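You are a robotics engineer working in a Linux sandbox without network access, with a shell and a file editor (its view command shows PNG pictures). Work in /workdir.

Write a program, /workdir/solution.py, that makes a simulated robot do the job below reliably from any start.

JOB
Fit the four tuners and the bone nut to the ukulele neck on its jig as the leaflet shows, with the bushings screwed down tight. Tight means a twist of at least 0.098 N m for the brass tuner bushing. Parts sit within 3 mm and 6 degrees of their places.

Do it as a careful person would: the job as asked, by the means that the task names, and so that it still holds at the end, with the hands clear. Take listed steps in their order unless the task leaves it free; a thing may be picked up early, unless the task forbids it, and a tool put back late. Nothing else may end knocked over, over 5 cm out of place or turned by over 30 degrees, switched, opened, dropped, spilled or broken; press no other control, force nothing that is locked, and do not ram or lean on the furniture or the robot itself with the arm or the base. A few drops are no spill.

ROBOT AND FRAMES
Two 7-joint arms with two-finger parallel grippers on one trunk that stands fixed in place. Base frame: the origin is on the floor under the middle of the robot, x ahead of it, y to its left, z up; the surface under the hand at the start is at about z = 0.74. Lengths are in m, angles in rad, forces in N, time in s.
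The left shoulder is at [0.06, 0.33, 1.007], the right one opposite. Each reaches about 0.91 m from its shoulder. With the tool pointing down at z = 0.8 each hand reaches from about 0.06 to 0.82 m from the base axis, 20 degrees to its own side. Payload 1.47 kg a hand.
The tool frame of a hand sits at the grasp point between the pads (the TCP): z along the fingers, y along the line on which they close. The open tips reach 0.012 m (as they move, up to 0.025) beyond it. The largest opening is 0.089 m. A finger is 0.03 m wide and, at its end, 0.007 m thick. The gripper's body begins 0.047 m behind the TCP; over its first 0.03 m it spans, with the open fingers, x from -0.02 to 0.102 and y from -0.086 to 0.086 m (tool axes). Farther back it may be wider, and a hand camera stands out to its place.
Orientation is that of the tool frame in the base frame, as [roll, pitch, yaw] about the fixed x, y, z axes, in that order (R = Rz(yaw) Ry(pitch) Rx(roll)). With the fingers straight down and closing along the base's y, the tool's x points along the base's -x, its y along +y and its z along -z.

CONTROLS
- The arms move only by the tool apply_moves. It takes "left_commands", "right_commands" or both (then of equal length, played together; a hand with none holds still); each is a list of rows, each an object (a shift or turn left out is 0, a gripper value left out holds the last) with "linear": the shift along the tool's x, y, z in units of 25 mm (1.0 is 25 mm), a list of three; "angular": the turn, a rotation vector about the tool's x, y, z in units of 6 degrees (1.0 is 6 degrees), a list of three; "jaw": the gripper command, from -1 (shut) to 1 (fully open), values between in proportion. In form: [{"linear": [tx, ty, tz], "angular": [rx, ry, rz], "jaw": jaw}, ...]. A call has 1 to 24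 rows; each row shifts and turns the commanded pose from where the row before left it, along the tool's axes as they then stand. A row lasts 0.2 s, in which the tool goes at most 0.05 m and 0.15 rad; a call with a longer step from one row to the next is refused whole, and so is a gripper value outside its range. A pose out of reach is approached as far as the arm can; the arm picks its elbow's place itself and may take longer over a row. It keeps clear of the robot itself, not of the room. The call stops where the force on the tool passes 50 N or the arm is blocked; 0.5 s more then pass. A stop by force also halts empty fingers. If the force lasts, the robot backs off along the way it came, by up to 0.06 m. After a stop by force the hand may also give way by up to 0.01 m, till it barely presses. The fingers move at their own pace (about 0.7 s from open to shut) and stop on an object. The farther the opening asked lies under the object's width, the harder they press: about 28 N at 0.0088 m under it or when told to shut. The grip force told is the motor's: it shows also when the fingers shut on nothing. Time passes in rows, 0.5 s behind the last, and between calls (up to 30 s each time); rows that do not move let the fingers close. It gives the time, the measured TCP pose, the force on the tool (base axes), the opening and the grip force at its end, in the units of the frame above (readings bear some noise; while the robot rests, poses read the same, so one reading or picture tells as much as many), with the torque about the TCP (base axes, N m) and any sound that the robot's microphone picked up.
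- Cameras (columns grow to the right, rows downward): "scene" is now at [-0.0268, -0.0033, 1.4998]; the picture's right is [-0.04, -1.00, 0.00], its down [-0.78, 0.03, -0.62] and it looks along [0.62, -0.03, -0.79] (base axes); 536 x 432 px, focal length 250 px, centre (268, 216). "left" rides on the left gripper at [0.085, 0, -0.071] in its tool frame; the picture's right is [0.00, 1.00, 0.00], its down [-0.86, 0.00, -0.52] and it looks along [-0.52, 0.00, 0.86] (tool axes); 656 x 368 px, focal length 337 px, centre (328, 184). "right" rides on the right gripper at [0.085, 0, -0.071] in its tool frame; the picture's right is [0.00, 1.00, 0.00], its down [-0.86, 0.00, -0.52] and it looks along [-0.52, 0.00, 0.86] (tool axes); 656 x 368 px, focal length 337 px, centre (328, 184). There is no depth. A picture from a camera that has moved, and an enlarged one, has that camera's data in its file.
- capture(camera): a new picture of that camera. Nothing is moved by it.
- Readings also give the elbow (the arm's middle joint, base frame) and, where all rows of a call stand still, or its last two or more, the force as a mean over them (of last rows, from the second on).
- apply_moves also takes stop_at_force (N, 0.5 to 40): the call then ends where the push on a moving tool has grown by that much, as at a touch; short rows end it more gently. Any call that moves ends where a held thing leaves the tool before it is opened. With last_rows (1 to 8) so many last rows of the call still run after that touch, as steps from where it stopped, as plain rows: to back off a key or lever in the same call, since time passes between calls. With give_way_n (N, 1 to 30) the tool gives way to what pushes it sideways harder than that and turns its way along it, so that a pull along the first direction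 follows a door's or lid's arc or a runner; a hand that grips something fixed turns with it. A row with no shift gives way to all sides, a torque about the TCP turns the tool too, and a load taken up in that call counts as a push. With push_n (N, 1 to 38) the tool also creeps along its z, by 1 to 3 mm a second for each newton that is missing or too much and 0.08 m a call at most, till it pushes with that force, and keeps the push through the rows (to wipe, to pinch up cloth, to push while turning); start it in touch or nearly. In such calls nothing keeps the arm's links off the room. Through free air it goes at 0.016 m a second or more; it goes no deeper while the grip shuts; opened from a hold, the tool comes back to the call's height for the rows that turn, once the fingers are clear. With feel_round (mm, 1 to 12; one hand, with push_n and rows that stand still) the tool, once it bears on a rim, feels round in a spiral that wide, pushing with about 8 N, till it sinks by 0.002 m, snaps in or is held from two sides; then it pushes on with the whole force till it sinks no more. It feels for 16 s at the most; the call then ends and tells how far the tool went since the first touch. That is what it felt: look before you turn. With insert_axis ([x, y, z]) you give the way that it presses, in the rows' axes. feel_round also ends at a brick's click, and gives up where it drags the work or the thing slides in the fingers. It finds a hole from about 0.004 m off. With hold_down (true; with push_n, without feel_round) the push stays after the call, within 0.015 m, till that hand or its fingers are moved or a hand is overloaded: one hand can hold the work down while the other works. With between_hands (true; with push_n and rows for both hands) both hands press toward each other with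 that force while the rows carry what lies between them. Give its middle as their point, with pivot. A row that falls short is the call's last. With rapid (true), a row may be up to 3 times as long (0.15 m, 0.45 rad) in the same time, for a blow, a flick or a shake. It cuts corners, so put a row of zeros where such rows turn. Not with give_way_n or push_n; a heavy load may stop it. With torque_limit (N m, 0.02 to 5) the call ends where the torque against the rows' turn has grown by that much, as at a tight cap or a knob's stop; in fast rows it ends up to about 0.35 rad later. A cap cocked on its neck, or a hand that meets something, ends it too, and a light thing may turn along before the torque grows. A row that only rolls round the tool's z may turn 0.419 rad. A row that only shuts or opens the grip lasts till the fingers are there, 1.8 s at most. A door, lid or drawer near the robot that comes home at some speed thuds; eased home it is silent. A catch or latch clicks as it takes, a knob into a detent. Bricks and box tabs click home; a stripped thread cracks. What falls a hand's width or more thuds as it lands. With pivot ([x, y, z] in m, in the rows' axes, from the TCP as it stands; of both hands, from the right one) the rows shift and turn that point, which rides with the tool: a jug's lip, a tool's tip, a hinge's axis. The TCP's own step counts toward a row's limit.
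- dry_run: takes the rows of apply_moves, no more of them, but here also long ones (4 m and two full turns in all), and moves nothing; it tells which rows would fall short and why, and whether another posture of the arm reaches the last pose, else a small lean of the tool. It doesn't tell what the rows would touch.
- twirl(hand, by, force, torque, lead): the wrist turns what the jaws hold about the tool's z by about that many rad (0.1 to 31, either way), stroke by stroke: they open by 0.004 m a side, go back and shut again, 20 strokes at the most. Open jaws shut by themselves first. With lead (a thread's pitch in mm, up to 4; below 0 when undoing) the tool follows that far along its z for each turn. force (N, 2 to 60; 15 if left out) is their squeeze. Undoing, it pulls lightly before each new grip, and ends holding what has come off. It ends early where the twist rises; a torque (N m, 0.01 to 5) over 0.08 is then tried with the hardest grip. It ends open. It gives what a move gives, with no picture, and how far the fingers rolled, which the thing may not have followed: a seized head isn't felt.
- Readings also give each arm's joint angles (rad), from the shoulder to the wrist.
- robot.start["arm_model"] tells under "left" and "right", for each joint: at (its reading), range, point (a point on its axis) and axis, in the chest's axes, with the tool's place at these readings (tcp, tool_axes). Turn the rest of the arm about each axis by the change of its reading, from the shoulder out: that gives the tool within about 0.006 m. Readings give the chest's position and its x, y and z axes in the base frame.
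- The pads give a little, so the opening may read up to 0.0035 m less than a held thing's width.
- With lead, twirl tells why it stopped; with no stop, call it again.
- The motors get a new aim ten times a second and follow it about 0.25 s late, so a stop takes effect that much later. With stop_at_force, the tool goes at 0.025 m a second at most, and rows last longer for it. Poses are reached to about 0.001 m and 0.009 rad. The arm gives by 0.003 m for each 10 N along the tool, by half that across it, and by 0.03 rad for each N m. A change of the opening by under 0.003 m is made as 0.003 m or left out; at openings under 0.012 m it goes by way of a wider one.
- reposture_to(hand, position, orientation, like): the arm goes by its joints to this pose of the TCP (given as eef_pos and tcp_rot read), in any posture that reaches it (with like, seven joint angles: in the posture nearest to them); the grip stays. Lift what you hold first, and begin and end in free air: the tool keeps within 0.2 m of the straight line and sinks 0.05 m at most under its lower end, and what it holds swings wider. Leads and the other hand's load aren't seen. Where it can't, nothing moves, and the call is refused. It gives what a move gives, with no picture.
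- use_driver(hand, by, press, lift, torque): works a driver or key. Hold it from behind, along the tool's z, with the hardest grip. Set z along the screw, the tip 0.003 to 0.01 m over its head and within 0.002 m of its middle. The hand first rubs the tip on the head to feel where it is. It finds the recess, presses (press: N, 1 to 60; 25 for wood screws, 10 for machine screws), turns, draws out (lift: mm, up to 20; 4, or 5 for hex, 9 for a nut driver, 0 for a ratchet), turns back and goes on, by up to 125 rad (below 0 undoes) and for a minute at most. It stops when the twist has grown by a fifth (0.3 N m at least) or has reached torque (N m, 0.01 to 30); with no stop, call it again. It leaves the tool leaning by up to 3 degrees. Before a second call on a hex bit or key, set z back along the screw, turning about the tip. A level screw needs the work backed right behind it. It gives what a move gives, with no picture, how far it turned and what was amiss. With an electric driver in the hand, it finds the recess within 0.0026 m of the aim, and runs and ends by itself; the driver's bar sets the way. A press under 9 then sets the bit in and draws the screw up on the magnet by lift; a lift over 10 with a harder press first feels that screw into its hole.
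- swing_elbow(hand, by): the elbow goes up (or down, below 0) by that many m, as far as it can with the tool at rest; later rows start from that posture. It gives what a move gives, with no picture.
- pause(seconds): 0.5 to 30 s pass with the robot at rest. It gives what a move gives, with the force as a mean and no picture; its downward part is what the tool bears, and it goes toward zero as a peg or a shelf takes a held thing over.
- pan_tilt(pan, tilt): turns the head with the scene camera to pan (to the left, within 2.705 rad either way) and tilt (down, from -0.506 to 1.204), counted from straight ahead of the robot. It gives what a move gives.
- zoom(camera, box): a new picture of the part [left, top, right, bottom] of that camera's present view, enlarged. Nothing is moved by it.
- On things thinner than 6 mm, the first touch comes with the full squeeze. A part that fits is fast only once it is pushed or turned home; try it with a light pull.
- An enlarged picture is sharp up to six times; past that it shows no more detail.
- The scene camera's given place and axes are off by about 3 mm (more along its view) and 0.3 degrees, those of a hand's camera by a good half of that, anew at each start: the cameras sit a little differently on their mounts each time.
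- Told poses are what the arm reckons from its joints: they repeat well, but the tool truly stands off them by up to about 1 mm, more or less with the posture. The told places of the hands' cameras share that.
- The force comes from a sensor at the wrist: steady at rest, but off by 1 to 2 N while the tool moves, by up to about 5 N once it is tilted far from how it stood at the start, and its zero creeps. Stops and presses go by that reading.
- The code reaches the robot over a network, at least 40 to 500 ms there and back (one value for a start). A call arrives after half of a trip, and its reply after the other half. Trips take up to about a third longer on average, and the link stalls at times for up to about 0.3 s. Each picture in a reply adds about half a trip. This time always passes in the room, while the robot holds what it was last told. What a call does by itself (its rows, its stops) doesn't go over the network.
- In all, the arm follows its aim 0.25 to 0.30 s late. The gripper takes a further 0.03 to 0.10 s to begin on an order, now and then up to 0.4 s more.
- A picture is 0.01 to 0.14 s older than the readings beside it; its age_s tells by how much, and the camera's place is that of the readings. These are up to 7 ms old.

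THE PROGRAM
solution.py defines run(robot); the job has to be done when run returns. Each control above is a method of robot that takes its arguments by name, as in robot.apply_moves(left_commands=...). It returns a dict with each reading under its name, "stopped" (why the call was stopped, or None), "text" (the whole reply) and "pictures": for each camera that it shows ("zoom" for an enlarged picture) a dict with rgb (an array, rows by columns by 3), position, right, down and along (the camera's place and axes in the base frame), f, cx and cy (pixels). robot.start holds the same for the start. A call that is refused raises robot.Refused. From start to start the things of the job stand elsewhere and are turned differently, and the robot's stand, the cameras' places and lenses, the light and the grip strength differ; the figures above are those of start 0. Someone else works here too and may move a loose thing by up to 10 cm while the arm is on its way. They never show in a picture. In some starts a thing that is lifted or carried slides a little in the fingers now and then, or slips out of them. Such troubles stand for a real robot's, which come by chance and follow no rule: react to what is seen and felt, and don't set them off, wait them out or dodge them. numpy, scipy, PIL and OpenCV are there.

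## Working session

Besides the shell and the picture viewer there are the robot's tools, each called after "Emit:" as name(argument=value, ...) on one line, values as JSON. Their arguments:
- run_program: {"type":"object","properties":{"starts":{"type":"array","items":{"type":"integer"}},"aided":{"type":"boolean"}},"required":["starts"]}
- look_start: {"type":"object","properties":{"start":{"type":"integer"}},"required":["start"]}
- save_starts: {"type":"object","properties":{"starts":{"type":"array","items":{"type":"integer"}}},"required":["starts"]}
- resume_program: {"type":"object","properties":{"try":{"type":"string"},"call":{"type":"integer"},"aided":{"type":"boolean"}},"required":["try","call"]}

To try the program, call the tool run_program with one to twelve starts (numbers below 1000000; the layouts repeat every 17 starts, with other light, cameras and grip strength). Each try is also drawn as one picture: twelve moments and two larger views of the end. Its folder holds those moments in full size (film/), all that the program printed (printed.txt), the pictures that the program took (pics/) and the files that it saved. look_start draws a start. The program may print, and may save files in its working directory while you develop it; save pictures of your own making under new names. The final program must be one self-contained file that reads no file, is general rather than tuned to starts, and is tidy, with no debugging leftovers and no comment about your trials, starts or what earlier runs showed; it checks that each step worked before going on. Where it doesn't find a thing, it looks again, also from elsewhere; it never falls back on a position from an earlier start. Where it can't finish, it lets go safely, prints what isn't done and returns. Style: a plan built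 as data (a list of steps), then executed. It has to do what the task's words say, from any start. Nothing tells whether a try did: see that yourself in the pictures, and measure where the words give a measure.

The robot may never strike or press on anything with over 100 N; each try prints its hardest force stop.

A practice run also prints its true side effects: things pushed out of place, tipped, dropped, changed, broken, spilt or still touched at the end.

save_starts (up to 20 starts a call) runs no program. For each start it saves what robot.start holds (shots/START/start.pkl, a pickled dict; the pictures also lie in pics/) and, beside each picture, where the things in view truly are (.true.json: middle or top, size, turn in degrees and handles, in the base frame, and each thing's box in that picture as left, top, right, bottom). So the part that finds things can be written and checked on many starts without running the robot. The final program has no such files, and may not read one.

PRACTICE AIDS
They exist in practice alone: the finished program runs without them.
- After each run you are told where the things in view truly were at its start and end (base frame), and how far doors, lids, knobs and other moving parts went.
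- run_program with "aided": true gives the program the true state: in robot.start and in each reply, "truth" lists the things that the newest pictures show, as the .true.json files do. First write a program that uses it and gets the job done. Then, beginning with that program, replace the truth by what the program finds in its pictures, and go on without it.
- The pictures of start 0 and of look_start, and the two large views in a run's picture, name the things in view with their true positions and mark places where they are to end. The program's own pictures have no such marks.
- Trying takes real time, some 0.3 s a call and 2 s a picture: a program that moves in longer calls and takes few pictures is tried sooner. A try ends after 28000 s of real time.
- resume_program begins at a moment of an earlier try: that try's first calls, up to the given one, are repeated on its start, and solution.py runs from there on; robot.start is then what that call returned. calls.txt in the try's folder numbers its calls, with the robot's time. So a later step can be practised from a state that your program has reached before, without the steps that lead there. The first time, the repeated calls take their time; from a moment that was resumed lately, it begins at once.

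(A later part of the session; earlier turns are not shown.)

```bash
cd /workdir; cat dev/build.py dev/dbg.py dev/off.py dev/sv.py dev/g1.py; cat tab.py; python3 tab.py | head -220
```

```text
import glob,sys
src=''.join(open(f).read() for f in sorted(glob.glob('/workdir/src/*.py')))
for f in sys.argv[1:]: src+='\n\n'+open(f).read()
open('/workdir/solution.py','w').write(src); compile(src,'s','exec'); print(len(src.splitlines()),'lines')
import json
from PIL import Image
np.set_printoptions(suppress=True, precision=2, linewidth=170)
def six(T): return np.r_[T[:3, 3].round(2), (rotvec(T) / DEG).round(1)].tolist()
N = {'pic': 0, 'call': 0}
_look, _call = Arm.look, Arm.call
def look(self, point, width, *a, **k):
    v = _look(self, point, width, *a, **k); N['pic'] += 1; N['call'] += 1
    v.name = f"p{N['pic']:03d}"
    Image.fromarray(v.rgb).save(v.name + '.png')
    json.dump(dict(pose=v.pose.tolist(), tool=self.pose.tolist(), f=v.focal, cx=v.centre[0] + .5, cy=v.centre[1] + .5, width=self.opening, side=self.side), open(v.name + '.json', 'w'))
    print('  pic', v.name)
    return v
def call(self, name, **k):
    r = _call(self, name, **k); N['call'] += 1
    opts = {a: b for a, b in k.items() if 'commands' not in a and a not in ('like', 'position', 'orientation', 'seconds')}
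    if VERBOSE or r['stopped'] or opts:
        e = self.pose[:3, 3] - self.aim[:3, 3]
        print(f"  #{N['call']} {self.side[0]} {name} {opts or ''} at {self.pose[:3,3].round(1)} e {e} {rotvec(self.pose@inv(self.aim))/DEG} w {self.opening:.1f} F {self.read('force')}", r['stopped'] or '')
        if name == 'twirl' or 'feel_round' in opts: print('     ', [l for l in r['text'].split('\n') if not l.startswith(('left_', 'right_', 'chest', 'head'))])
    return r
Arm.look, Arm.call = look, call
VERBOSE = True
def truth(robot, name):
    t = robot.start['truth']; t = t['things'] if isinstance(t, dict) else t
    return [x for x in t if x['name'] == name]
"""offline helpers: exec the src modules, load saved views"""
import glob, json, pickle, sys, time
from PIL import Image
for f in sorted(glob.glob('/workdir/src/*.py')): exec(compile(open(f).read(), f, 'exec'))
NOMINAL = frame((85, 0, -71), rot(-0.5435 * Y) @ rot(PI / 2 * Z))
def load(f, mount=None):
    j = json.load(open(f + '.json')); j['rgb'] = np.array(Image.open(f + '.png').convert('RGB'))
    if 'pose' in j and mount is None: pose = np.array(j['pose'])
    else:
        tool = np.array(j['tool']) if 'tool' in j else frame(np.array(j['tcp']) * 1000, np.array(j['rot']))
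        pose = tool @ (NOMINAL if mount is None else mount)
    v = View(j.get('side'), j, pose); v.j = j; v.name = f
    return v
def draw(view, items, scale=1.0, outline_only=False):
    im = cv2.resize(view.rgb, None, fx=scale, fy=scale, interpolation=cv2.INTER_AREA if scale < 1 else cv2.INTER_CUBIC)
    for shape, pose in items:
        p, s, g, w = edge_gaps(view, shape, pose, visible(view, shape, pose, outline_only), 0.5)
        for u, ww in zip(view.pixels(p), w * np.exp(-.5 * (g / .45) ** 2)):
            a, b = np.round((u + .5) * scale - .5).astype(int); im[b:b + 2, a:a + 2] = (0, 255, 0) if ww > .4 else (255, 0, 255)
    return im
def sheet(ims, out='v/a.png', cols=2):
    h = max(i.shape[0] for i in ims); w = max(i.shape[1] for i in ims)
    ims = [np.pad(i, ((0, h - i.shape[0]), (0, w - i.shape[1]), (0, 0))) for i in ims]
    while len(ims) % cols: ims.append(ims[0] * 0)
    Image.fromarray(np.vstack([np.hstack(ims[i:i + cols]) for i in range(0, len(ims), cols)])).save(out)
def six(T): return np.r_[T[:3, 3].round(2), (rotvec(T) / DEG).round(2)].tolist()
exec(open('/workdir/dev/off.py').read())
M=pickle.load(open('/workdir/dev/mounts.pkl','rb'))
LAY=[0,1,2,3,4,5,7,10,11,12,13,16]
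def views(s, names):
    out=[]
    for side in ('left','right'):
        for n in names:
            v=load(f'/workdir/runs/008_start{s}/{side}_{n}',M[s,side]); v.covers=[(fingers(v.j['width']),np.array(v.j['tool']))]; out.append(v)
    return out
NAMES={'tuner':'ukulele tuner','bushing':'brass tuner bushing','nut':'white bone nut','neck':'ukulele neck','jig':'tuner jig board'}
def true(s,k):
    out=[]
    for t in json.load(open(f'/workdir/runs/008_start{s}/truth.json')):
        c=np.array(t['centre'])*1000
        if t['name']==NAMES[k] and all(norm(c-o[0])>4 for o in out): out.append((c,t['yaw'],t['tilt']))
    return out
def atts(ups):
    return np.array([rot(a*Z)@rot(swing(unit(u),Z) if u[2]>-.999 else PI*X) for u,per,st in ups for a in np.arange(0,per,st)*DEG])
exec(open('/workdir/dev/sv.py').read())
import os
KS=dict(tuner=TUNER_KIND,bushing=BUSHING_KIND,nut=NUT_KIND)
def stance(K,up,yaw=0,at=(400,0)):
    R=rot(yaw*Z)@rot(swing(unit(up+1e-6*X),Z)); return Thing(K,frame((*at,740-(K.shape.points@R[2]).min()),R))
g=Ground()
for k,up in [('tuner',Z),('tuner',X),('tuner',Y),('tuner',polar(140,-90)),('bushing',Z),('bushing',-Z),('bushing',polar(96)),('bushing',polar(104,90)),('bushing',polar(52)),('bushing',polar(52,17)),('nut',Z),('nut',Y),('nut',X),('nut',polar(55)),('nut',polar(90,50))]:
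    th=stance(KS[k],up); t=time.time(); G=turning_grasps(th,g); dt=time.time()-t
    for b in G[:2]:
        H=inv(b.pose)@th.pose; P=tool((0,0,b.sequel[1]),0,b.sequel[0])@H
        c=moved(H,b.grip.patch.mean(0))
        print(k,up.round(2),len(G),f'{dt:.1f}s cost {b.cost:.1f} w {b.grip.width} o {b.opening} lean {norm(lean_and_yaw(b.pose)[0])/DEG:.0f} off {c[0]:.0f} bite {fingertip(b.grip.width)-c[2]:.1f} tipz {moved(b.pose,finger_points(b.grip.width,b.opening))[:,2].min()-740:.1f} -> pitch {b.sequel[0]/DEG:.0f} tilt {tilt(P)/DEG:.0f} drop {moved(P,th.kind.shape.points)[:,2].min():.1f}')
        if b is G[0] and G[1].cost-b.cost<.2: break
import json,pickle
for s in range(17):
    seen={}
    for c in ['scene','right','left']:
        for t in json.load(open(f'shots/{s}/pics/000_{c}.true.json'))['things']:
            seen[(t['name'],tuple(t['centre']))]=t
    d=pickle.load(open(f'shots/{s}/start.pkl','rb'))
    print('---',s,d['left_eef_pos'],d['right_eef_pos'],d['head pan, tilt'],d['chest position'],[round(d['pictures'][c]['f'],1) for c in ['scene','left','right']])
    for k in sorted(seen):
        t=seen[k]
        if any(w in k[0] for w in ['tuner','neck','nut']): print('  ',k[0],t['centre'],t.get('yaw'),t.get('tilt'),t.get('foot_top_z'))
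    print('   others:',sorted(set(k[0] for k in seen if not any(w in k[0] for w in ['tuner','neck','nut']))))
--- 0 [0.4174, 0.2005, 1.0468] [0.4507, -0.1048, 1.0479] [-0.044, 0.904] [-0.0001, -0.0, 1.0069] [249.6, 337.0, 337.0]
   brass tuner bushing [0.592, 0.165, 0.764] -118.0 0 [0.758, 0.769]
   brass tuner bushing [0.594, -0.12, 0.764] 82.0 0 [0.758, 0.769]
   brass tuner bushing [0.614, 0.028, 0.764] 83.0 0 [0.758, 0.769]
   brass tuner bushing [0.674, 0.093, 0.764] -150.0 0 [0.758, 0.769]
   tuner jig board [0.575, 0.012, 0.755] -90.0 0 [0.74, 0.771]
   ukulele neck [0.495, 0.012, 0.777] -90.0 0 [0.768, 0.787]
   ukulele tuner [0.436, 0.072, 0.76] 18.0 0 [0.74, 0.78]
   ukulele tuner [0.558, -0.077, 0.778] -180.0 0 [0.758, 0.798]
   ukulele tuner [0.587, 0.069, 0.778] 81.0 0 [0.758, 0.798]
   ukulele tuner [0.722, -0.051, 0.75] -62.0 90 [0.74, 0.76]
   white bone nut [0.701, -0.213, 0.745] 14.0 0 [0.74, 0.751]
   others: ['brass baseplate', 'cream pickup cover', 'polishing cloth', 'wound coil']
--- 1 [0.4052, 0.2241, 1.0507] [0.4484, -0.1119, 1.045] [0.258, 0.962] [0.0, 0.0001, 1.007] [205.1, 337.0, 337.0]
   brass tuner bushing [0.602, 0.04, 0.764] -88.0 0 [0.758, 0.769]
   brass tuner bushing [0.602, 0.118, 0.764] -9.0 0 [0.758, 0.769]
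   brass tuner bushing [0.656, -0.115, 0.746] -29.0 180 [0.74, 0.752]
   brass tuner bushing [0.703, -0.034, 0.746] -109.0 0 [0.74, 0.751]
   tuner jig board [0.575, 0.112, 0.755] -90.0 0 [0.74, 0.771]
   ukulele neck [0.495, 0.113, 0.777] -90.0 0 [0.768, 0.787]
   ukulele tuner [0.42, 0.016, 0.76] 165.0 0 [0.74, 0.78]
   ukulele tuner [0.422, 0.075, 0.76] -123.0 0 [0.74, 0.78]
   ukulele tuner [0.558, 0.099, 0.778] -180.0 0 [0.758, 0.798]
   ukulele tuner [0.684, 0.047, 0.778] -150.0 0 [0.758, 0.798]
   white bone nut [0.566, -0.11, 0.745] 100.0 0 [0.74, 0.751]
   others: ['brass baseplate', 'cream pickup cover', 'polishing cloth', 'wound coil']
--- 2 [0.423, 0.1876, 1.0543] [0.3943, -0.2418, 1.0842] [-0.017, 0.93] [-0.0003, -0.0001, 1.007] [255.7, 337.0, 337.0]
   brass tuner bushing [0.596, -0.179, 0.764] 105.0 0 [0.758, 0.769]
   brass tuner bushing [0.61, -0.03, 0.764] 58.0 0 [0.758, 0.769]
   brass tuner bushing [0.63, -0.108, 0.764] 28.0 0 [0.758, 0.769]
   brass tuner bushing [0.673, -0.123, 0.764] -7.0 0 [0.758, 0.769]
   tuner jig board [0.575, 0.012, 0.755] -90.0 0 [0.74, 0.771]
   ukulele neck [0.495, 0.013, 0.777] -90.0 0 [0.768, 0.787]
   ukulele tuner [0.403, 0.004, 0.76] 76.0 0 [0.74, 0.78]
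   ukulele tuner [0.558, 0.074, 0.778] -180.0 0 [0.758, 0.798]
   ukulele tuner [0.573, -0.086, 0.778] -145.0 0 [0.758, 0.798]
   ukulele tuner [0.606, 0.077, 0.778] -16.0 0 [0.758, 0.798]
   white bone nut [0.698, 0.073, 0.745] -166.0 0 [0.74, 0.751]
   others: ['brass baseplate', 'polishing cloth', 'wax tin', 'wound coil']
--- 3 [0.5315, 0.0905, 0.9853] [0.3978, -0.237, 1.0761] [-0.157, 0.923] [0.0001, -0.0001, 1.0068] [245.5, 337.0, 337.0]
   brass tuner bushing [0.618, -0.072, 0.764] 143.0 0 [0.758, 0.769]
   brass tuner bushing [0.633, -0.222, 0.764] 46.0 0 [0.758, 0.769]
   brass tuner bushing [0.679, -0.028, 0.764] 24.0 0 [0.758, 0.769]
   brass tuner bushing [0.697, -0.175, 0.746] -120.0 0 [0.74, 0.751]
   tuner jig board [0.575, -0.038, 0.755] -90.0 0 [0.74, 0.771]
   ukulele neck [0.495, -0.037, 0.777] -90.0 0 [0.768, 0.787]
   ukulele neck leaflet [0.865, -0.052, 0.873] -91.0 0 [0.74, 1.005]
   ukulele tuner [0.408, -0.072, 0.76] -131.0 0 [0.74, 0.78]
   ukulele tuner [0.558, 0.024, 0.778] -180.0 0 [0.758, 0.798]
   ukulele tuner [0.584, -0.076, 0.778] 175.0 0 [0.758, 0.798]
   ukulele tuner [0.713, -0.11, 0.76] -127.0 0 [0.74, 0.78]
   white bone nut [0.626, -0.023, 0.763] -107.0 0 [0.758, 0.769]
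   others: ['brass baseplate', 'polishing cloth', 'wax tin', 'white spray cap']
--- 4 [0.4296, 0.1728, 1.0136] [0.4337, -0.1624, 1.0462] [0.049, 0.721] [-0.0, 0.0, 1.007] [234.1, 337.0, 337.0]
   brass tuner bushing [0.616, -0.211, 0.747] -54.0 104 [0.738, 0.756]
   brass tuner bushing [0.701, -0.106, 0.764] 103.0 0 [0.758, 0.769]
   brass tuner bushing [0.728, -0.051, 0.764] -174.0 0 [0.758, 0.769]
   tuner jig board [0.675, 0.012, 0.755] -90.0 0 [0.74, 0.771]
   ukulele neck [0.595, 0.013, 0.777] -90.0 0 [0.768, 0.787]
   ukulele tuner [0.507, 0.009, 0.76] 122.0 0 [0.74, 0.78]
   ukulele tuner [0.658, -0.001, 0.778] -180.0 0 [0.758, 0.798]
   ukulele tuner [0.658, 0.074, 0.778] -180.0 0 [0.758, 0.798]
   ukulele tuner [0.721, 0.04, 0.778] -89.0 0 [0.758, 0.798]
   white bone nut [0.701, 0.001, 0.763] -60.0 0 [0.758, 0.769]
   others: ['brass baseplate', 'polishing cloth', 'wound coil']
--- 5 [0.4247, 0.184, 1.0727] [0.4361, -0.1531, 1.0654] [-0.077, 0.888] [-0.0, -0.0002, 1.007] [218.7, 337.0, 337.0]
   brass tuner bushing [0.638, -0.205, 0.747] -178.0 96 [0.736, 0.757]
   brass tuner bushing [0.651, 0.165, 0.764] 13.0 0 [0.758, 0.769]
   brass tuner bushing [0.699, -0.07, 0.764] 28.0 0 [0.758, 0.769]
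   brass tuner bushing [0.722, -0.142, 0.764] 163.0 0 [0.758, 0.769]
   tuner jig board [0.625, 0.012, 0.755] -90.0 0 [0.74, 0.771]
   ukulele neck [0.545, 0.013, 0.777] -90.0 0 [0.768, 0.787]
   ukulele tuner [0.465, -0.041, 0.76] -141.0 0 [0.74, 0.78]
   ukulele tuner [0.609, -0.06, 0.778] -136.0 0 [0.758, 0.798]
   ukulele tuner [0.632, 0.076, 0.778] 139.0 0 [0.758, 0.798]
   ukulele tuner [0.672, -0.022, 0.778] -150.0 0 [0.758, 0.798]
   white bone nut [0.707, -0.205, 0.758] -168.0 55 [0.74, 0.776]
   others: ['brass baseplate', 'polishing cloth', 'wound coil']
--- 6 [0.382, 0.0822, 1.0728] [0.3932, -0.2446, 1.0835] [-0.051, 0.895] [-0.0, 0.0, 1.007] [243.8, 337.0, 337.0]
   brass tuner bushing [0.627, 0.052, 0.764] -170.0 0 [0.758, 0.769]
   brass tuner bushing [0.67, -0.139, 0.764] 129.0 0 [0.758, 0.769]
   brass tuner bushing [0.672, -0.184, 0.764] 25.0 0 [0.758, 0.769]
   brass tuner bushing [0.73, -0.034, 0.764] 48.0 0 [0.758, 0.769]
   tuner jig board [0.625, -0.088, 0.755] -90.0 0 [0.74, 0.771]
   ukulele neck [0.545, -0.087, 0.777] -90.0 0 [0.768, 0.787]
   ukulele tuner [0.458, -0.141, 0.76] -5.0 0 [0.74, 0.78]
   ukulele tuner [0.614, -0.001, 0.778] -115.0 0 [0.758, 0.798]
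   ukulele tuner [0.63, -0.118, 0.778] 4.0 0 [0.758, 0.798]
   ukulele tuner [0.755, -0.288, 0.76] -4.0 0 [0.74, 0.78]
   white bone nut [0.662, -0.292, 0.763] 76.0 0 [0.758, 0.769]
   others: ['brass baseplate', 'polishing cloth', 'wound coil']
--- 7 [0.3819, 0.0867, 1.0671] [0.3835, -0.2587, 1.0572] [-0.155, 0.869] [-0.0, -0.0001, 1.007] [265.6, 337.0, 337.0]
   brass tuner bushing [0.563, -0.24, 0.764] 7.0 0 [0.758, 0.769]
   brass tuner bushing [0.602, -0.077, 0.764] 148.0 0 [0.758, 0.769]
   brass tuner bushing [0.613, -0.018, 0.764] -45.0 0 [0.758, 0.769]
   brass tuner bushing [0.636, -0.271, 0.764] 1.0 0 [0.758, 0.769]
   tuner jig board [0.575, -0.088, 0.755] -90.0 0 [0.74, 0.771]
   ukulele neck [0.495, -0.087, 0.777] -90.0 0 [0.768, 0.787]
   ukulele tuner [0.4, -0.144, 0.76] 144.0 0 [0.74, 0.78]
   ukulele tuner [0.401, -0.067, 0.76] 16.0 0 [0.74, 0.78]
   ukulele tuner [0.557, -0.345, 0.762] -5.0 90 [0.74, 0.785]
   ukulele tuner [0.558, -0.176, 0.778] -180.0 0 [0.758, 0.798]
   white bone nut [0.647, -0.313, 0.755] -165.0 33 [0.74, 0.769]
   others: ['brass baseplate', 'polishing cloth', 'wound coil']
--- 8 [0.4572, 0.2094, 1.0386] [0.4471, -0.1197, 1.0336] [-0.023, 0.939] [-0.0001, -0.0, 1.0071] [212.0, 337.0, 337.0]
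   brass tuner bushing [0.572, 0.172, 0.764] -60.0 0 [0.758, 0.769]
   brass tuner bushing [0.632, 0.062, 0.764] -46.0 0 [0.758, 0.769]
   brass tuner bushing [0.678, 0.036, 0.764] 126.0 0 [0.758, 0.769]
   brass tuner bushing [0.707, -0.061, 0.746] -143.0 0 [0.74, 0.751]
   tuner jig board [0.575, 0.012, 0.755] -90.0 0 [0.74, 0.771]
   ukulele neck [0.495, 0.012, 0.777] -90.0 0 [0.768, 0.787]
   ukulele tuner [0.391, 0.0, 0.76] 141.0 0 [0.74, 0.78]
   ukulele tuner [0.558, 0.073, 0.778] -180.0 0 [0.758, 0.798]
   ukulele tuner [0.585, -0.012, 0.778] -96.0 0 [0.758, 0.798]
   ukulele tuner [0.622, -0.1, 0.778] -138.0 0 [0.758, 0.798]
   white bone nut [0.68, -0.193, 0.763] -177.0 0 [0.758, 0.769]
   others: ['brass baseplate', 'polishing cloth', 'wax tin', 'wound coil']
--- 9 [0.3904, 0.2498, 1.0731] [0.4452, -0.1272, 1.0614] [0.236, 0.73] [0.0, 0.0, 1.0069] [213.7, 337.0, 337.0]
   brass tuner bushing [0.603, 0.166, 0.764] 98.0 0 [0.758, 0.769]
   brass tuner bushing [0.656, 0.256, 0.764] 139.0 0 [0.758, 0.769]
   brass tuner bushing [0.695, -0.1, 0.746] 79.0 0 [0.74, 0.751]
   tuner jig board [0.575, 0.112, 0.755] -90.0 0 [0.74, 0.771]
   ukulele neck [0.495, 0.113, 0.777] -90.0 0 [0.768, 0.787]
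   ukulele tuner [0.558, 0.024, 0.778] -180.0 0 [0.758, 0.798]
   ukulele tuner [0.558, 0.099, 0.778] -180.0 0 [0.758, 0.798]
   ukulele tuner [0.558, 0.174, 0.778] -180.0 0 [0.758, 0.798]
   ukulele tuner [0.656, 0.011, 0.778] 106.0 0 [0.758, 0.798]
   white bone nut [0.634, -0.088, 0.763] -110.0 0 [0.758, 0.769]
   others: ['brass baseplate', 'cream pickup cover', 'polishing cloth', 'wound coil']
--- 10 [0.3738, 0.1166, 1.0791] [0.5586, -0.2973, 1.0175] [0.106, 0.813] [0.0, 0.0001, 1.0071] [249.0, 337.0, 337.0]
   brass tuner bushing [0.677, -0.064, 0.764] 113.0 0 [0.758, 0.769]
   brass tuner bushing [0.701, -0.029, 0.764] -7.0 0 [0.758, 0.769]
   brass tuner bushing [0.712, 0.022, 0.764] 128.0 0 [0.758, 0.769]
   brass tuner bushing [0.734, 0.088, 0.764] 118.0 0 [0.758, 0.769]
   tuner jig board [0.625, -0.038, 0.755] -90.0 0 [0.74, 0.771]
   ukulele neck [0.545, -0.037, 0.777] -90.0 0 [0.768, 0.787]
   ukulele tuner [0.477, -0.054, 0.76] 70.0 0 [0.74, 0.78]
   ukulele tuner [0.482, 0.026, 0.76] -22.0 0 [0.74, 0.78]
   ukulele tuner [0.626, -0.122, 0.778] -151.0 0 [0.758, 0.798]
   ukulele tuner [0.675, -0.12, 0.778] -167.0 0 [0.758, 0.798]
   white bone nut [0.579, -0.26, 0.755] 166.0 38 [0.74, 0.771]
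   others: ['brass baseplate', 'cream pickup cover', 'polishing cloth', 'wound coil']
--- 11 [0.4271, 0.1783, 1.0091] [0.4214, -0.1915, 1.0161] [0.094, 0.721] [0.0001, 0.0001, 1.007] [210.7, 337.0, 337.0]
   brass tuner bushing [0.665, -0.034, 0.764] 142.0 0 [0.758, 0.769]
   brass tuner bushing [0.685, 0.009, 0.764] 75.0 0 [0.758, 0.769]
   brass tuner bushing [0.719, 0.058, 0.764] -74.0 0 [0.758, 0.769]
   brass tuner bushing [0.724, -0.24, 0.764] -83.0 0 [0.758, 0.769]
   tuner jig board [0.625, -0.038, 0.755] -90.0 0 [0.74, 0.771]
   ukulele neck [0.545, -0.037, 0.777] -90.0 0 [0.768, 0.787]
   ukulele tuner [0.473, -0.043, 0.76] 64.0 0 [0.74, 0.78]
   ukulele tuner [0.603, -0.138, 0.778] 10.0 0 [0.758, 0.798]
   ukulele tuner [0.62, 0.044, 0.778] -45.0 0 [0.758, 0.798]
   ukulele tuner [0.691, -0.115, 0.778] 77.0 0 [0.758, 0.798]
   white bone nut [0.734, -0.018, 0.763] -34.0 0 [0.758, 0.769]
   others: ['brass baseplate', 'polishing cloth', 'wax tin', 'wound coil']
--- 12 [0.389, 0.2509, 1.0688] [0.4411, -0.1385, 0.9883] [-0.01, 0.902] [0.0001, 0.0001, 1.0072] [210.6, 337.0, 337.0]
   brass tuner bushing [0.603, 0.189, 0.764] 139.0 0 [0.758, 0.769]
   brass tuner bushing [0.704, 0.085, 0.764] -132.0 0 [0.758, 0.769]
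   brass tuner bushing [0.724, 0.169, 0.764] -50.0 0 [0.758, 0.769]
   brass tuner bushing [0.755, 0.122, 0.746] -120.0 180 [0.74, 0.752]
   tuner jig board [0.625, 0.062, 0.755] -90.0 0 [0.74, 0.771]
   ukulele neck [0.545, 0.062, 0.777] -90.0 0 [0.768, 0.787]
   ukulele tuner [0.473, 0.079, 0.76] -137.0 0 [0.74, 0.78]
   ukulele tuner [0.608, 0.048, 0.778] -180.0 0 [0.758, 0.798]
   ukulele tuner [0.634, 0.108, 0.778] 90.0 0 [0.758, 0.798]
   ukulele tuner [0.773, 0.025, 0.75] -87.0 90 [0.74, 0.76]
   white bone nut [0.661, 0.06, 0.763] -53.0 0 [0.758, 0.769]
   others: ['brass baseplate', 'cream pickup cover', 'polishing cloth', 'wound coil']
--- 13 [0.4372, 0.1526, 1.0045] [0.4282, -0.1762, 1.0079] [-0.087, 0.915] [0.0002, 0.0001, 1.007] [201.6, 337.0, 337.0]
   brass tuner bushing [0.623, 0.072, 0.764] -144.0 0 [0.758, 0.769]
   brass tuner bushing [0.634, -0.07, 0.764] 7.0 0 [0.758, 0.769]
   brass tuner bushing [0.638, -0.013, 0.764] 159.0 0 [0.758, 0.769]
   brass tuner bushing [0.706, -0.087, 0.746] -151.0 0 [0.74, 0.751]
   tuner jig board [0.575, 0.012, 0.755] -90.0 0 [0.74, 0.771]
   ukulele neck [0.495, 0.013, 0.777] -90.0 0 [0.768, 0.787]
   ukulele tuner [0.427, -0.062, 0.76] -127.0 0 [0.74, 0.78]
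   ukulele tuner [0.558, -0.001, 0.778] -180.0 0 [0.758, 0.798]
   ukulele tuner [0.587, -0.064, 0.778] -108.0 0 [0.758, 0.798]
   ukulele tuner [0.597, -0.225, 0.75] -169.0 90 [0.74, 0.76]
   white bone nut [0.702, -0.177, 0.743] 10.0 90 [0.74, 0.746]
   others: ['brass baseplate', 'cream pickup cover', 'polishing cloth', 'wound coil']
--- 14 [0.4325, 0.1646, 1.0025] [0.4223, -0.1897, 1.0079] [0.009, 0.953] [0.0001, -0.0001, 1.0071] [260.8, 337.0, 337.0]
   brass tuner bushing [0.629, -0.04, 0.764] 123.0 0 [0.758, 0.769]
   brass tuner bushing [0.631, 0.012, 0.764] 38.0 0 [0.758, 0.769]
   brass tuner bushing [0.652, 0.085, 0.764] -42.0 0 [0.758, 0.769]
   brass tuner bushing [0.697, -0.107, 0.746] -136.0 0 [0.74, 0.751]
   tuner jig board [0.575, -0.038, 0.755] -90.0 0 [0.74, 0.771]
   ukulele neck [0.495, -0.037, 0.777] -90.0 0 [0.768, 0.787]
   ukulele tuner [0.425, -0.11, 0.76] 125.0 0 [0.74, 0.78]
   ukulele tuner [0.558, 0.024, 0.778] -180.0 0 [0.758, 0.798]
   ukulele tuner [0.579, -0.113, 0.778] 137.0 0 [0.758, 0.798]
   ukulele tuner [0.58, -0.235, 0.778] -6.0 0 [0.758, 0.798]
   white bone nut [0.681, -0.236, 0.763] 170.0 0 [0.758, 0.769]
   others: ['brass baseplate', 'polishing cloth', 'wax tin', 'wound coil']
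--- 15 [0.4262, 0.1804, 1.016] [0.42, -0.1949, 1.0441] [-0.11, 0.909] [0.0, -0.0001, 1.0071] [275.8, 337.0, 337.0]
   brass tuner bushing [0.563, 0.089, 0.764] -66.0 0 [0.758, 0.769]
   brass tuner bushing [0.621, -0.032, 0.764] 36.0 0 [0.758, 0.769]
   brass tuner bushing [0.634, -0.132, 0.764] -76.0 0 [0.758, 0.769]
   brass tuner bushing [0.676, 0.06, 0.764] -105.0 0 [0.758, 0.769]
   tuner jig board [0.575, -0.038, 0.755] -90.0 0 [0.74, 0.771]
   ukulele neck [0.495, -0.037, 0.777] -90.0 0 [0.768, 0.787]
   ukulele tuner [0.426, -0.136, 0.76] 174.0 0 [0.74, 0.78]
   ukulele tuner [0.558, -0.126, 0.778] -180.0 0 [0.758, 0.798]
   ukulele tuner [0.558, 0.024, 0.778] -180.0 0 [0.758, 0.798]
   ukulele tuner [0.64, -0.237, 0.778] 100.0 0 [0.758, 0.798]
   white bone nut [0.685, -0.062, 0.763] -48.0 0 [0.758, 0.769]
   others: ['brass baseplate', 'polishing cloth', 'wax tin', 'wound coil']
--- 16 [0.4449, 0.1275, 1.0409] [0.4337, -0.1612, 1.0733] [0.005, 0.93] [-0.0, -0.0001, 1.0071] [249.7, 337.0, 337.0]
   brass tuner bushing [0.639, 0.05, 0.764] 91.0 0 [0.758, 0.769]
   brass tuner bushing [0.654, -0.098, 0.764] -75.0 0 [0.758, 0.769]
   brass tuner bushing [0.675, 0.115, 0.764] -70.0 0 [0.758, 0.769]
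   brass tuner bushing [0.705, -0.061, 0.746] -61.0 180 [0.74, 0.752]
   tuner jig board [0.575, 0.012, 0.755] -90.0 0 [0.74, 0.771]
   ukulele neck [0.495, 0.013, 0.777] -90.0 0 [0.768, 0.787]
   ukulele tuner [0.397, -0.016, 0.76] 61.0 0 [0.74, 0.78]
   ukulele tuner [0.558, -0.001, 0.778] -180.0 0 [0.758, 0.798]
   ukulele tuner [0.559, 0.073, 0.778] -15.0 0 [0.758, 0.798]
   ukulele tuner [0.622, -0.046, 0.778] -12.0 0 [0.758, 0.798]
   white bone nut [0.701, -0.217, 0.745] 48.0 0 [0.74, 0.751]
   others: ['brass baseplate', 'polishing cloth', 'wax tin', 'wound coil']
```

```bash
cd /workdir; cat dev/s6.py dev/s4.py; cat dev/e5.py dev/ebase.py
```

```text
exec(open('/workdir/dev/sv.py').read())
ims=[]
for s in map(int,sys.argv[2:]):
    W=views(s,['wide']); V=views(s,[f's{i}' for i in range(6)]); c=true(s,'jig')[0][0]; t=time.time()
    J=register(V,frame(c+(40,135.5,3))).pose; Nk=J@frame((-119.8,0,10)); print(s)
    for v in V: v.covers+=[(JIG_BULK,J),(NECK,Nk)]
    t=time.time(); h=clutter(V,J); tc_=time.time()-t
    g=Ground([(JIG_BULK,J),(NECK,Nk)],h); g2=Ground([(JIG_BULK,J),(NECK,Nk)],np.where(h>TABLE+26,h,TABLE).astype(np.float32))
    for k,K in [x for x in (('tuner',TUNER_KIND),('bushing',BUSHING_KIND),('nut',NUT_KIND)) if x[0] in __import__('os').environ.get('K','tuner bushing nut')]:
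        t=time.time(); ms=detect(V,K,g2,c,np.array([260,280]),80); T=true(s,k); out=[]
        mid=lambda m:moved(m.pose,K.shape.middle)
        for tc,yaw,tl in T:
            m=[m for m in ms if norm(mid(m)-tc)<3.5]
            out.append(f'{m[0].score:.2f}/{tilt(m[0].pose)/DEG:.0f}v{tl}' if m else f'MISS{tc}')
            if m: g.add(K.shape,m[0].pose); g2=Ground([(K.shape,m[0].pose)],g2.heights)
        f=[m for m in ms if all(norm(mid(m)-x[0])>12 for x in T) and all(TUNER.distance(moved(inv(q.pose),mid(m)[None]))[0]>6 for q in ms if q.score>m.score and k=='tuner')]
        print('  ',k,*out,'false',[(round(float(m.score),2),(mid(m)-c).round().tolist()) for m in f[:1]],round(time.time()-t,1))
    im=g.heights[200:850,int(c[1])+650-400:int(c[1])+650+400]; ims.append(cv2.resize(cv2.applyColorMap(np.uint8(((im-740)*3).clip(0,255)),cv2.COLORMAP_JET)[::-1,::-1,::-1],None,fx=.5,fy=.5))
sheet(ims,sys.argv[1],3)
exec(open('/workdir/dev/sv.py').read())
ims=[]
for s in map(int,sys.argv[2:]):
    W=views(s,['wide']); V=views(s,[f's{i}' for i in range(6)]); c=true(s,'jig')[0][0]; t=time.time()
    g=Ground(heights=np.full(Ground.SIZE,758,np.float32))
    ms=detect(W,PLATE_KIND,g,np.array([600,50,758]),np.array([250,400]),8)
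    js=sorted([fit_level(W,JIG,frame((*m.pose[:2,3],758),rot((heading(m.pose[:3,0])+a)*Z)),5) for m in ms[:3] for a in (0,PI)],key=lambda m:-m.score)
    J=register(V,js[0].pose)
    print(s,'plate',[round(float(m.score),2) for m in ms[:3]],'jig',[round(float(m.score),2) for m in js],six(frame(-(c+(40,135.5,3)))@J.pose),round(J.score,2),round(time.time()-t,1)); J=J.pose
    t=time.time(); g=Ground([(JIG_BULK,J)])
    ms=detect(V,NECK_KIND,g,c,np.array([260,280]),8); Nk=fit([(v,NECK) for v in V],ms[0].pose,(3,3,1),(.02,.02,.05))
    print('  neck',[round(float(m.score),2) for m in ms[:3]],six(inv(J)@Nk.pose),round(Nk.score,2),round(time.time()-t,1)); Nk=Nk.pose
    for v in V: v.covers+=[(JIG_BULK,J),(NECK,Nk)]
    t=time.time(); h=clutter(V,J); tc_=time.time()-t
    g=Ground([(JIG_BULK,J),(NECK,Nk)],h); g2=Ground([(JIG_BULK,J),(NECK,Nk)],np.where(h>TABLE+26,h,TABLE).astype(np.float32))
    for k,K in (('tuner',TUNER_KIND),('bushing',BUSHING_KIND),('nut',NUT_KIND)):
        t=time.time(); ms=detect(V,K,g2,c,np.array([260,280]),60); T=true(s,k); out=[]
        mid=lambda m:moved(m.pose,K.shape.middle)
        for tc,yaw,tl in T:
            m=[m for m in ms if norm(mid(m)-tc)<3.5]
            out.append(f'{m[0].score:.2f}/{tilt(m[0].pose)/DEG:.0f}v{tl}' if m else f'MISS{tc}')
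            if m: g.add(K.shape,m[0].pose)
        f=[m for m in ms if all(norm(mid(m)-x[0])>12 for x in T) and all(TUNER.distance(moved(inv(q.pose),mid(m)[None]))[0]>6 for q in ms if q.score>m.score and k=='tuner')]
        print('  ',k,*out,'false',[(round(float(m.score),2),m.count,(mid(m)-c).round().tolist()) for m in f[:2]],round(time.time()-t,1))
    im=g.heights[200:850,int(c[1])+650-400:int(c[1])+650+400]; ims.append(cv2.resize(cv2.applyColorMap(np.uint8(((im-740)*3).clip(0,255)),cv2.COLORMAP_JET)[::-1,::-1,::-1],None,fx=.5,fy=.5))
sheet(ims,sys.argv[1],3)
def settle(arm, goal):
    arm.move(goal, 6); out = []
    for k in range(4):
        arm.rest(); e = goal[:3, 3] - arm.pose[:3, 3]; out.append(e[:2].round(2).tolist())
        if norm(e[:2]) < 0.35: break
        arm.shift(e * (1, 1, 0))
    print('settle', out)
def level(goal, held, yaw=None):
    g = goal @ inv(held); g = tool(g[:3, 3], lean_and_yaw(g)[1] if yaw is None else yaw); g[:3, 3] += goal[:3, 3] - (g @ held)[:3, 3]; return g
def run(robot):
    global VERBOSE; VERBOSE = False
    rd = dict(robot.start); L, R = Arm(robot, 'left', rd), Arm(robot, 'right', rd)
    for a in (L, R):
        a.straighten(tool((420, a.sign * 200, 1080), a.sign * .1))
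        a.move(tool((340, a.sign * 170, 960), 0, .45)); print('cal', a.calibrate(), six(inv(CAMERA) @ a.mount))
        a.move(tool((380, a.sign * 380, 1030), a.sign * .8), opening=89)
    R.straighten(tool((400, -250, 1030), PI / 2))
    c = np.array([575, 112, 758.]); J = frame(c + (39.5, 136.5, 0))
    B = []
    for i, (x, y, a) in enumerate([(602, 40, -118), (602, 118, -39)]):
        held = pick(L, 'b', upright((x, y, 758), a * DEG), 0)
        B.append(upright((380, 160 + 50 * i, 740), heading((L.pose @ held)[:3, 0]))); put(L, 'b', held, B[-1])
    for k, ((x, y, z, a), hole) in enumerate(zip([(420, 16, 740, 165), (422, 75, 740, -123), (558, 99, 758, -180), (684, 47, 758, -150)], HOLES)):
        a *= DEG; p = upright(np.array([x, y, z]) - 13.5 * np.array([-np.sin(a), np.cos(a), 0]), a)
        held = pick(L, 't', p, 0)
        seat = upright((*hole, 0), -np.sign(hole[0]) * PI / 2)
        over(L, frame((0, 0, 14)) @ level(J @ seat, held), 850); L.rest()
        v = L.look(J[:3, 3] + 12 * Z, 130); v.covers.append((TUNER, L.pose @ held))
        m = fit_standing([v], PLATE, J, 2, .01); print('plate', six(m.pose), round(m.score, 2), m.count); J = m.pose
        goal = J @ seat
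        settle(L, frame((0, 0, 6)) @ level(goal, held))
        L.shift((0, 0, -9), 2, stop_at_force=3); L.rest()
        print('tuner-goal', six(inv(goal) @ L.pose @ held))
        if (L.pose @ held)[2, 3] > goal[2, 3] + 2:
            L.play([L.aim] * 3, push_n=8, feel_round=3); print('tuner-goal', six(inv(goal) @ L.pose @ held))
        L.set_opening(30); L.shift((0, 0, 60))
    Nk = frame((494.5, 248.5, 768))
    L.set_opening(70)
    over(L, tool(moved(Nk, (0, -50, 130)), -PI / 2)); L.rest()
    v = L.look(moved(Nk, (0, -30, 12)), 200)
    m = fit_standing([v], NECK, Nk, 4, .01); print('neck', six(m.pose), m.score, m.count); Nk = m.pose
    g = Nk @ tool((0, -100, 2 + fingertip(38)), -PI / 2)
    L.move(frame((0, 0, 40)) @ g, opening=52); L.move(g, 15, stop_at_force=8)
    L.set_opening(0); L.rest(); held = inv(L.pose) @ Nk
    L.shift((0, 0, 45), 8); L.move(frame((0, 0, 48)) @ J @ inv(held), 10); L.rest()
    v = L.look(moved(L.pose @ held, (0, -60, 12)), 200)
    m = fit([(v, NECK)], L.pose @ held, (2, 2, .1), (.02, .02, .05), 2); print('held', six(inv(held) @ inv(L.pose) @ m.pose), m.score, m.count); held = inv(L.pose) @ m.pose
    L.move(frame((0, 0, 8)) @ level(J, held), 3, stop_at_force=5); L.rest()
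    print('neck-goal', six(inv(J) @ L.pose @ held))
    L.set_opening(52); L.shift((0, 0, 60))
    Nk = J @ frame((0, 0, 12))
    over(L, tool(moved(Nk, (0, 0, 110)), -PI / 2)); L.rest()
    v = L.look(moved(Nk, (0, -10, 12)), 160)
    m = fit_standing([v], NECK, Nk, 2, .01); print('neck', six(inv(J) @ m.pose), m.score, m.count); Nk = m.pose
    for b, hole in zip(B, (HOLES[2], HOLES[3])):
        held = pick(L, 'b', b, 0)
        goal = Nk @ upright((*hole, 28), 0)
        g = level(goal, held, PI / 2 if b is B[0] else PI)
        over(L, frame((0, 0, 12)) @ g, 860); settle(L, frame((0, 0, 3)) @ g)
        L.look(goal[:3, 3], 60)
        R.move(side_eye((330, 130, 880), .4, 1.25)); R.rest()
        L.shift((0, 0, -26), 2, stop_at_force=4); L.rest()
        print('bush-neck', six(inv(goal) @ L.pose @ held), six(inv(Nk) @ L.pose @ held))
        R.look(goal[:3, 3] - 8 * Z, 50)
        if b is B[1]:
            L.set_opening(20); L.rest(); R.look(goal[:3, 3] - 8 * Z, 50)
        for k in range(3):
            r = L.call('twirl', hand='left', by=31 if k < 1 else 12, lead=1.0, torque=0.15 if b is B[0] else 0.25); L.aim = L.pose
            print(r['text'][:60], {k: v for k, v in r.items() if not k.startswith(('left', 'right', 'chest', 'head', 'text', 'pict', 'truth'))}, r['left_torque']); L.rest()
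            R.look(goal[:3, 3] - 8 * Z, 50)
            if r['stopped']: break
        L.shift((0, 0, 50)); L.rest(); L.look(goal[:3, 3] - 10 * Z, 60)
        R.move(tool((400, -250, 1030), PI / 2))
    R.move(tool((330, -400, 1030), PI / 2))
    SPEC['e'] = (NUT, PI / 2, PI, 36, 3.0)
    held = pick(L, 'e', upright((566, -110, 740), 10 * DEG), PI / 2)
    st = upright((380, 160, 740), heading((L.pose @ held)[:3, 0])); put(L, 'e', held, st)
    held = pick(L, 'n', st, 0)
    show_side(L, R, held, NUT, (PI / 2, PI)); R.move(tool((400, -250, 1030), PI / 2))
    goal = Nk @ upright((0, SLOT_Y, 12), 0)
    over(L, frame((0, 0, 20)) @ level(goal, held), 860); L.rest()
    v = L.look(goal[:3, 3], 120); v.covers.append((NUT, L.pose @ held))
    m = fit_standing([v], NECK, Nk, 2, .01); print('neck', six(inv(J) @ m.pose), m.score, m.count); Nk = m.pose
    goal = Nk @ upright((0, SLOT_Y, 12), 0)
    settle(L, frame((0, 0, 8.5)) @ level(goal, held))
    R.move(side_eye((330, 183, 850), 0, 1.4)); R.rest(); R.look(goal[:3, 3] + 5 * Z, 50)
    L.shift((0, 0, -12), 2, stop_at_force=4); L.rest(); print('nut-goal', six(inv(goal) @ L.pose @ held)); R.look(goal[:3, 3] + 5 * Z, 50)
    L.shift((0, 0, -4), 1, stop_at_force=12); L.rest(); print('nut-goal', six(inv(goal) @ L.pose @ held)); R.look(goal[:3, 3] + 5 * Z, 50)
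    L.set_opening(18); L.shift((0, 0, 40)); L.rest(); L.look(goal[:3, 3], 70); R.look(goal[:3, 3] + 5 * Z, 50)
    R.move(tool((400, -250, 1030), PI / 2))
def upright(place, yaw): return frame(place, rot(yaw * Z))
def over(arm, pose, z=900):
    arm.move(frame((0, 0, max(0, z - arm.aim[2, 3]))) @ arm.aim)
    arm.move(frame((0, 0, max(0, z - pose[2, 3]))) @ pose)
    arm.move(pose)
SPEC = {'t': (TUNER, PI / 2, PI, 20, 5.5), 'b': (BUSHING, 0, PI / 3, 12, 6.0), 'n': (NUT, 0, PI, 6, 7.0)}
def grasp_of(kind, pose, yaw):
    sh, off, per, w, h = SPEC[kind]
    y0 = heading(pose[:3, 0]) + off
    return tool(pose[:3, 3] + (h + fingertip(w)) * Z, yaw + wrap(y0 - yaw, per))
def pick(arm, kind, pose, yaw):
    sh, off, per, w, h = SPEC[kind]
    g = grasp_of(kind, pose, yaw)
    arm.set_opening(60)
    over(arm, frame((0, 0, 60)) @ g); arm.rest()
    v = arm.look(moved(pose, sh.middle), 2.6 * sh.radius)
    yaws = [0, .35, -.35] if kind == 'b' else [0]
    m = max((fit_standing([v], sh, pose @ turned(a * Z), rise=.01) for a in yaws), key=lambda m: m.score)
    print('pre', kind, six(m.pose), 'vs', six(pose), round(m.score, 2), m.count)
    g = grasp_of(kind, m.pose, lean_and_yaw(g)[1])
    arm.move(frame((0, 0, 45)) @ g, opening=w + 12)
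    arm.move(g, 15, stop_at_force=8)
    arm.set_opening(0); arm.rest()
    held = inv(arm.pose) @ m.pose
    arm.shift((0, 0, 50), 20); arm.rest()
    v = arm.look(moved(arm.pose @ held, sh.middle), 2.6 * sh.radius)
    m2 = fit([(v, sh)], arm.pose @ held, (2, 1, .1), (.02, .02, .05), 2, axes=arm.pose[:3, :3])
    print('held', six(held), six(inv(arm.pose) @ m2.pose), round(m2.score, 2), m2.count)
    return inv(arm.pose) @ m2.pose
def put(arm, kind, held, goal):
    sh, off, per, w, h = SPEC[kind]
    g = goal @ inv(held)
    over(arm, frame((0, 0, 8)) @ g)
    arm.shift((0, 0, -12), 2, stop_at_force=3)
    arm.set_opening(w + 12); arm.shift((0, 0, 60))

def side_eye(p, yaw, lean):
    Rr = rot(yaw * Z) @ rot((CAMERA_LEAN - lean) * Y) @ DOWN
    return frame(np.array(p) - Rr @ CAMERA[:3, 3], Rr)
def show_side(L, R, held, sh, yaws):
    for yaw in yaws:
        over(L, tool((450, 100, 960), yaw), 960); L.rest()
        P = moved(L.pose @ held, sh.middle)
        R.move(side_eye(P + (0, -230, 0), PI / 2, PI / 2)); R.rest()
        R.look(P, 2.4 * sh.radius); print('SIDE', six(L.pose @ held))
    R.look(P + (0, 0, 70), 260)
```

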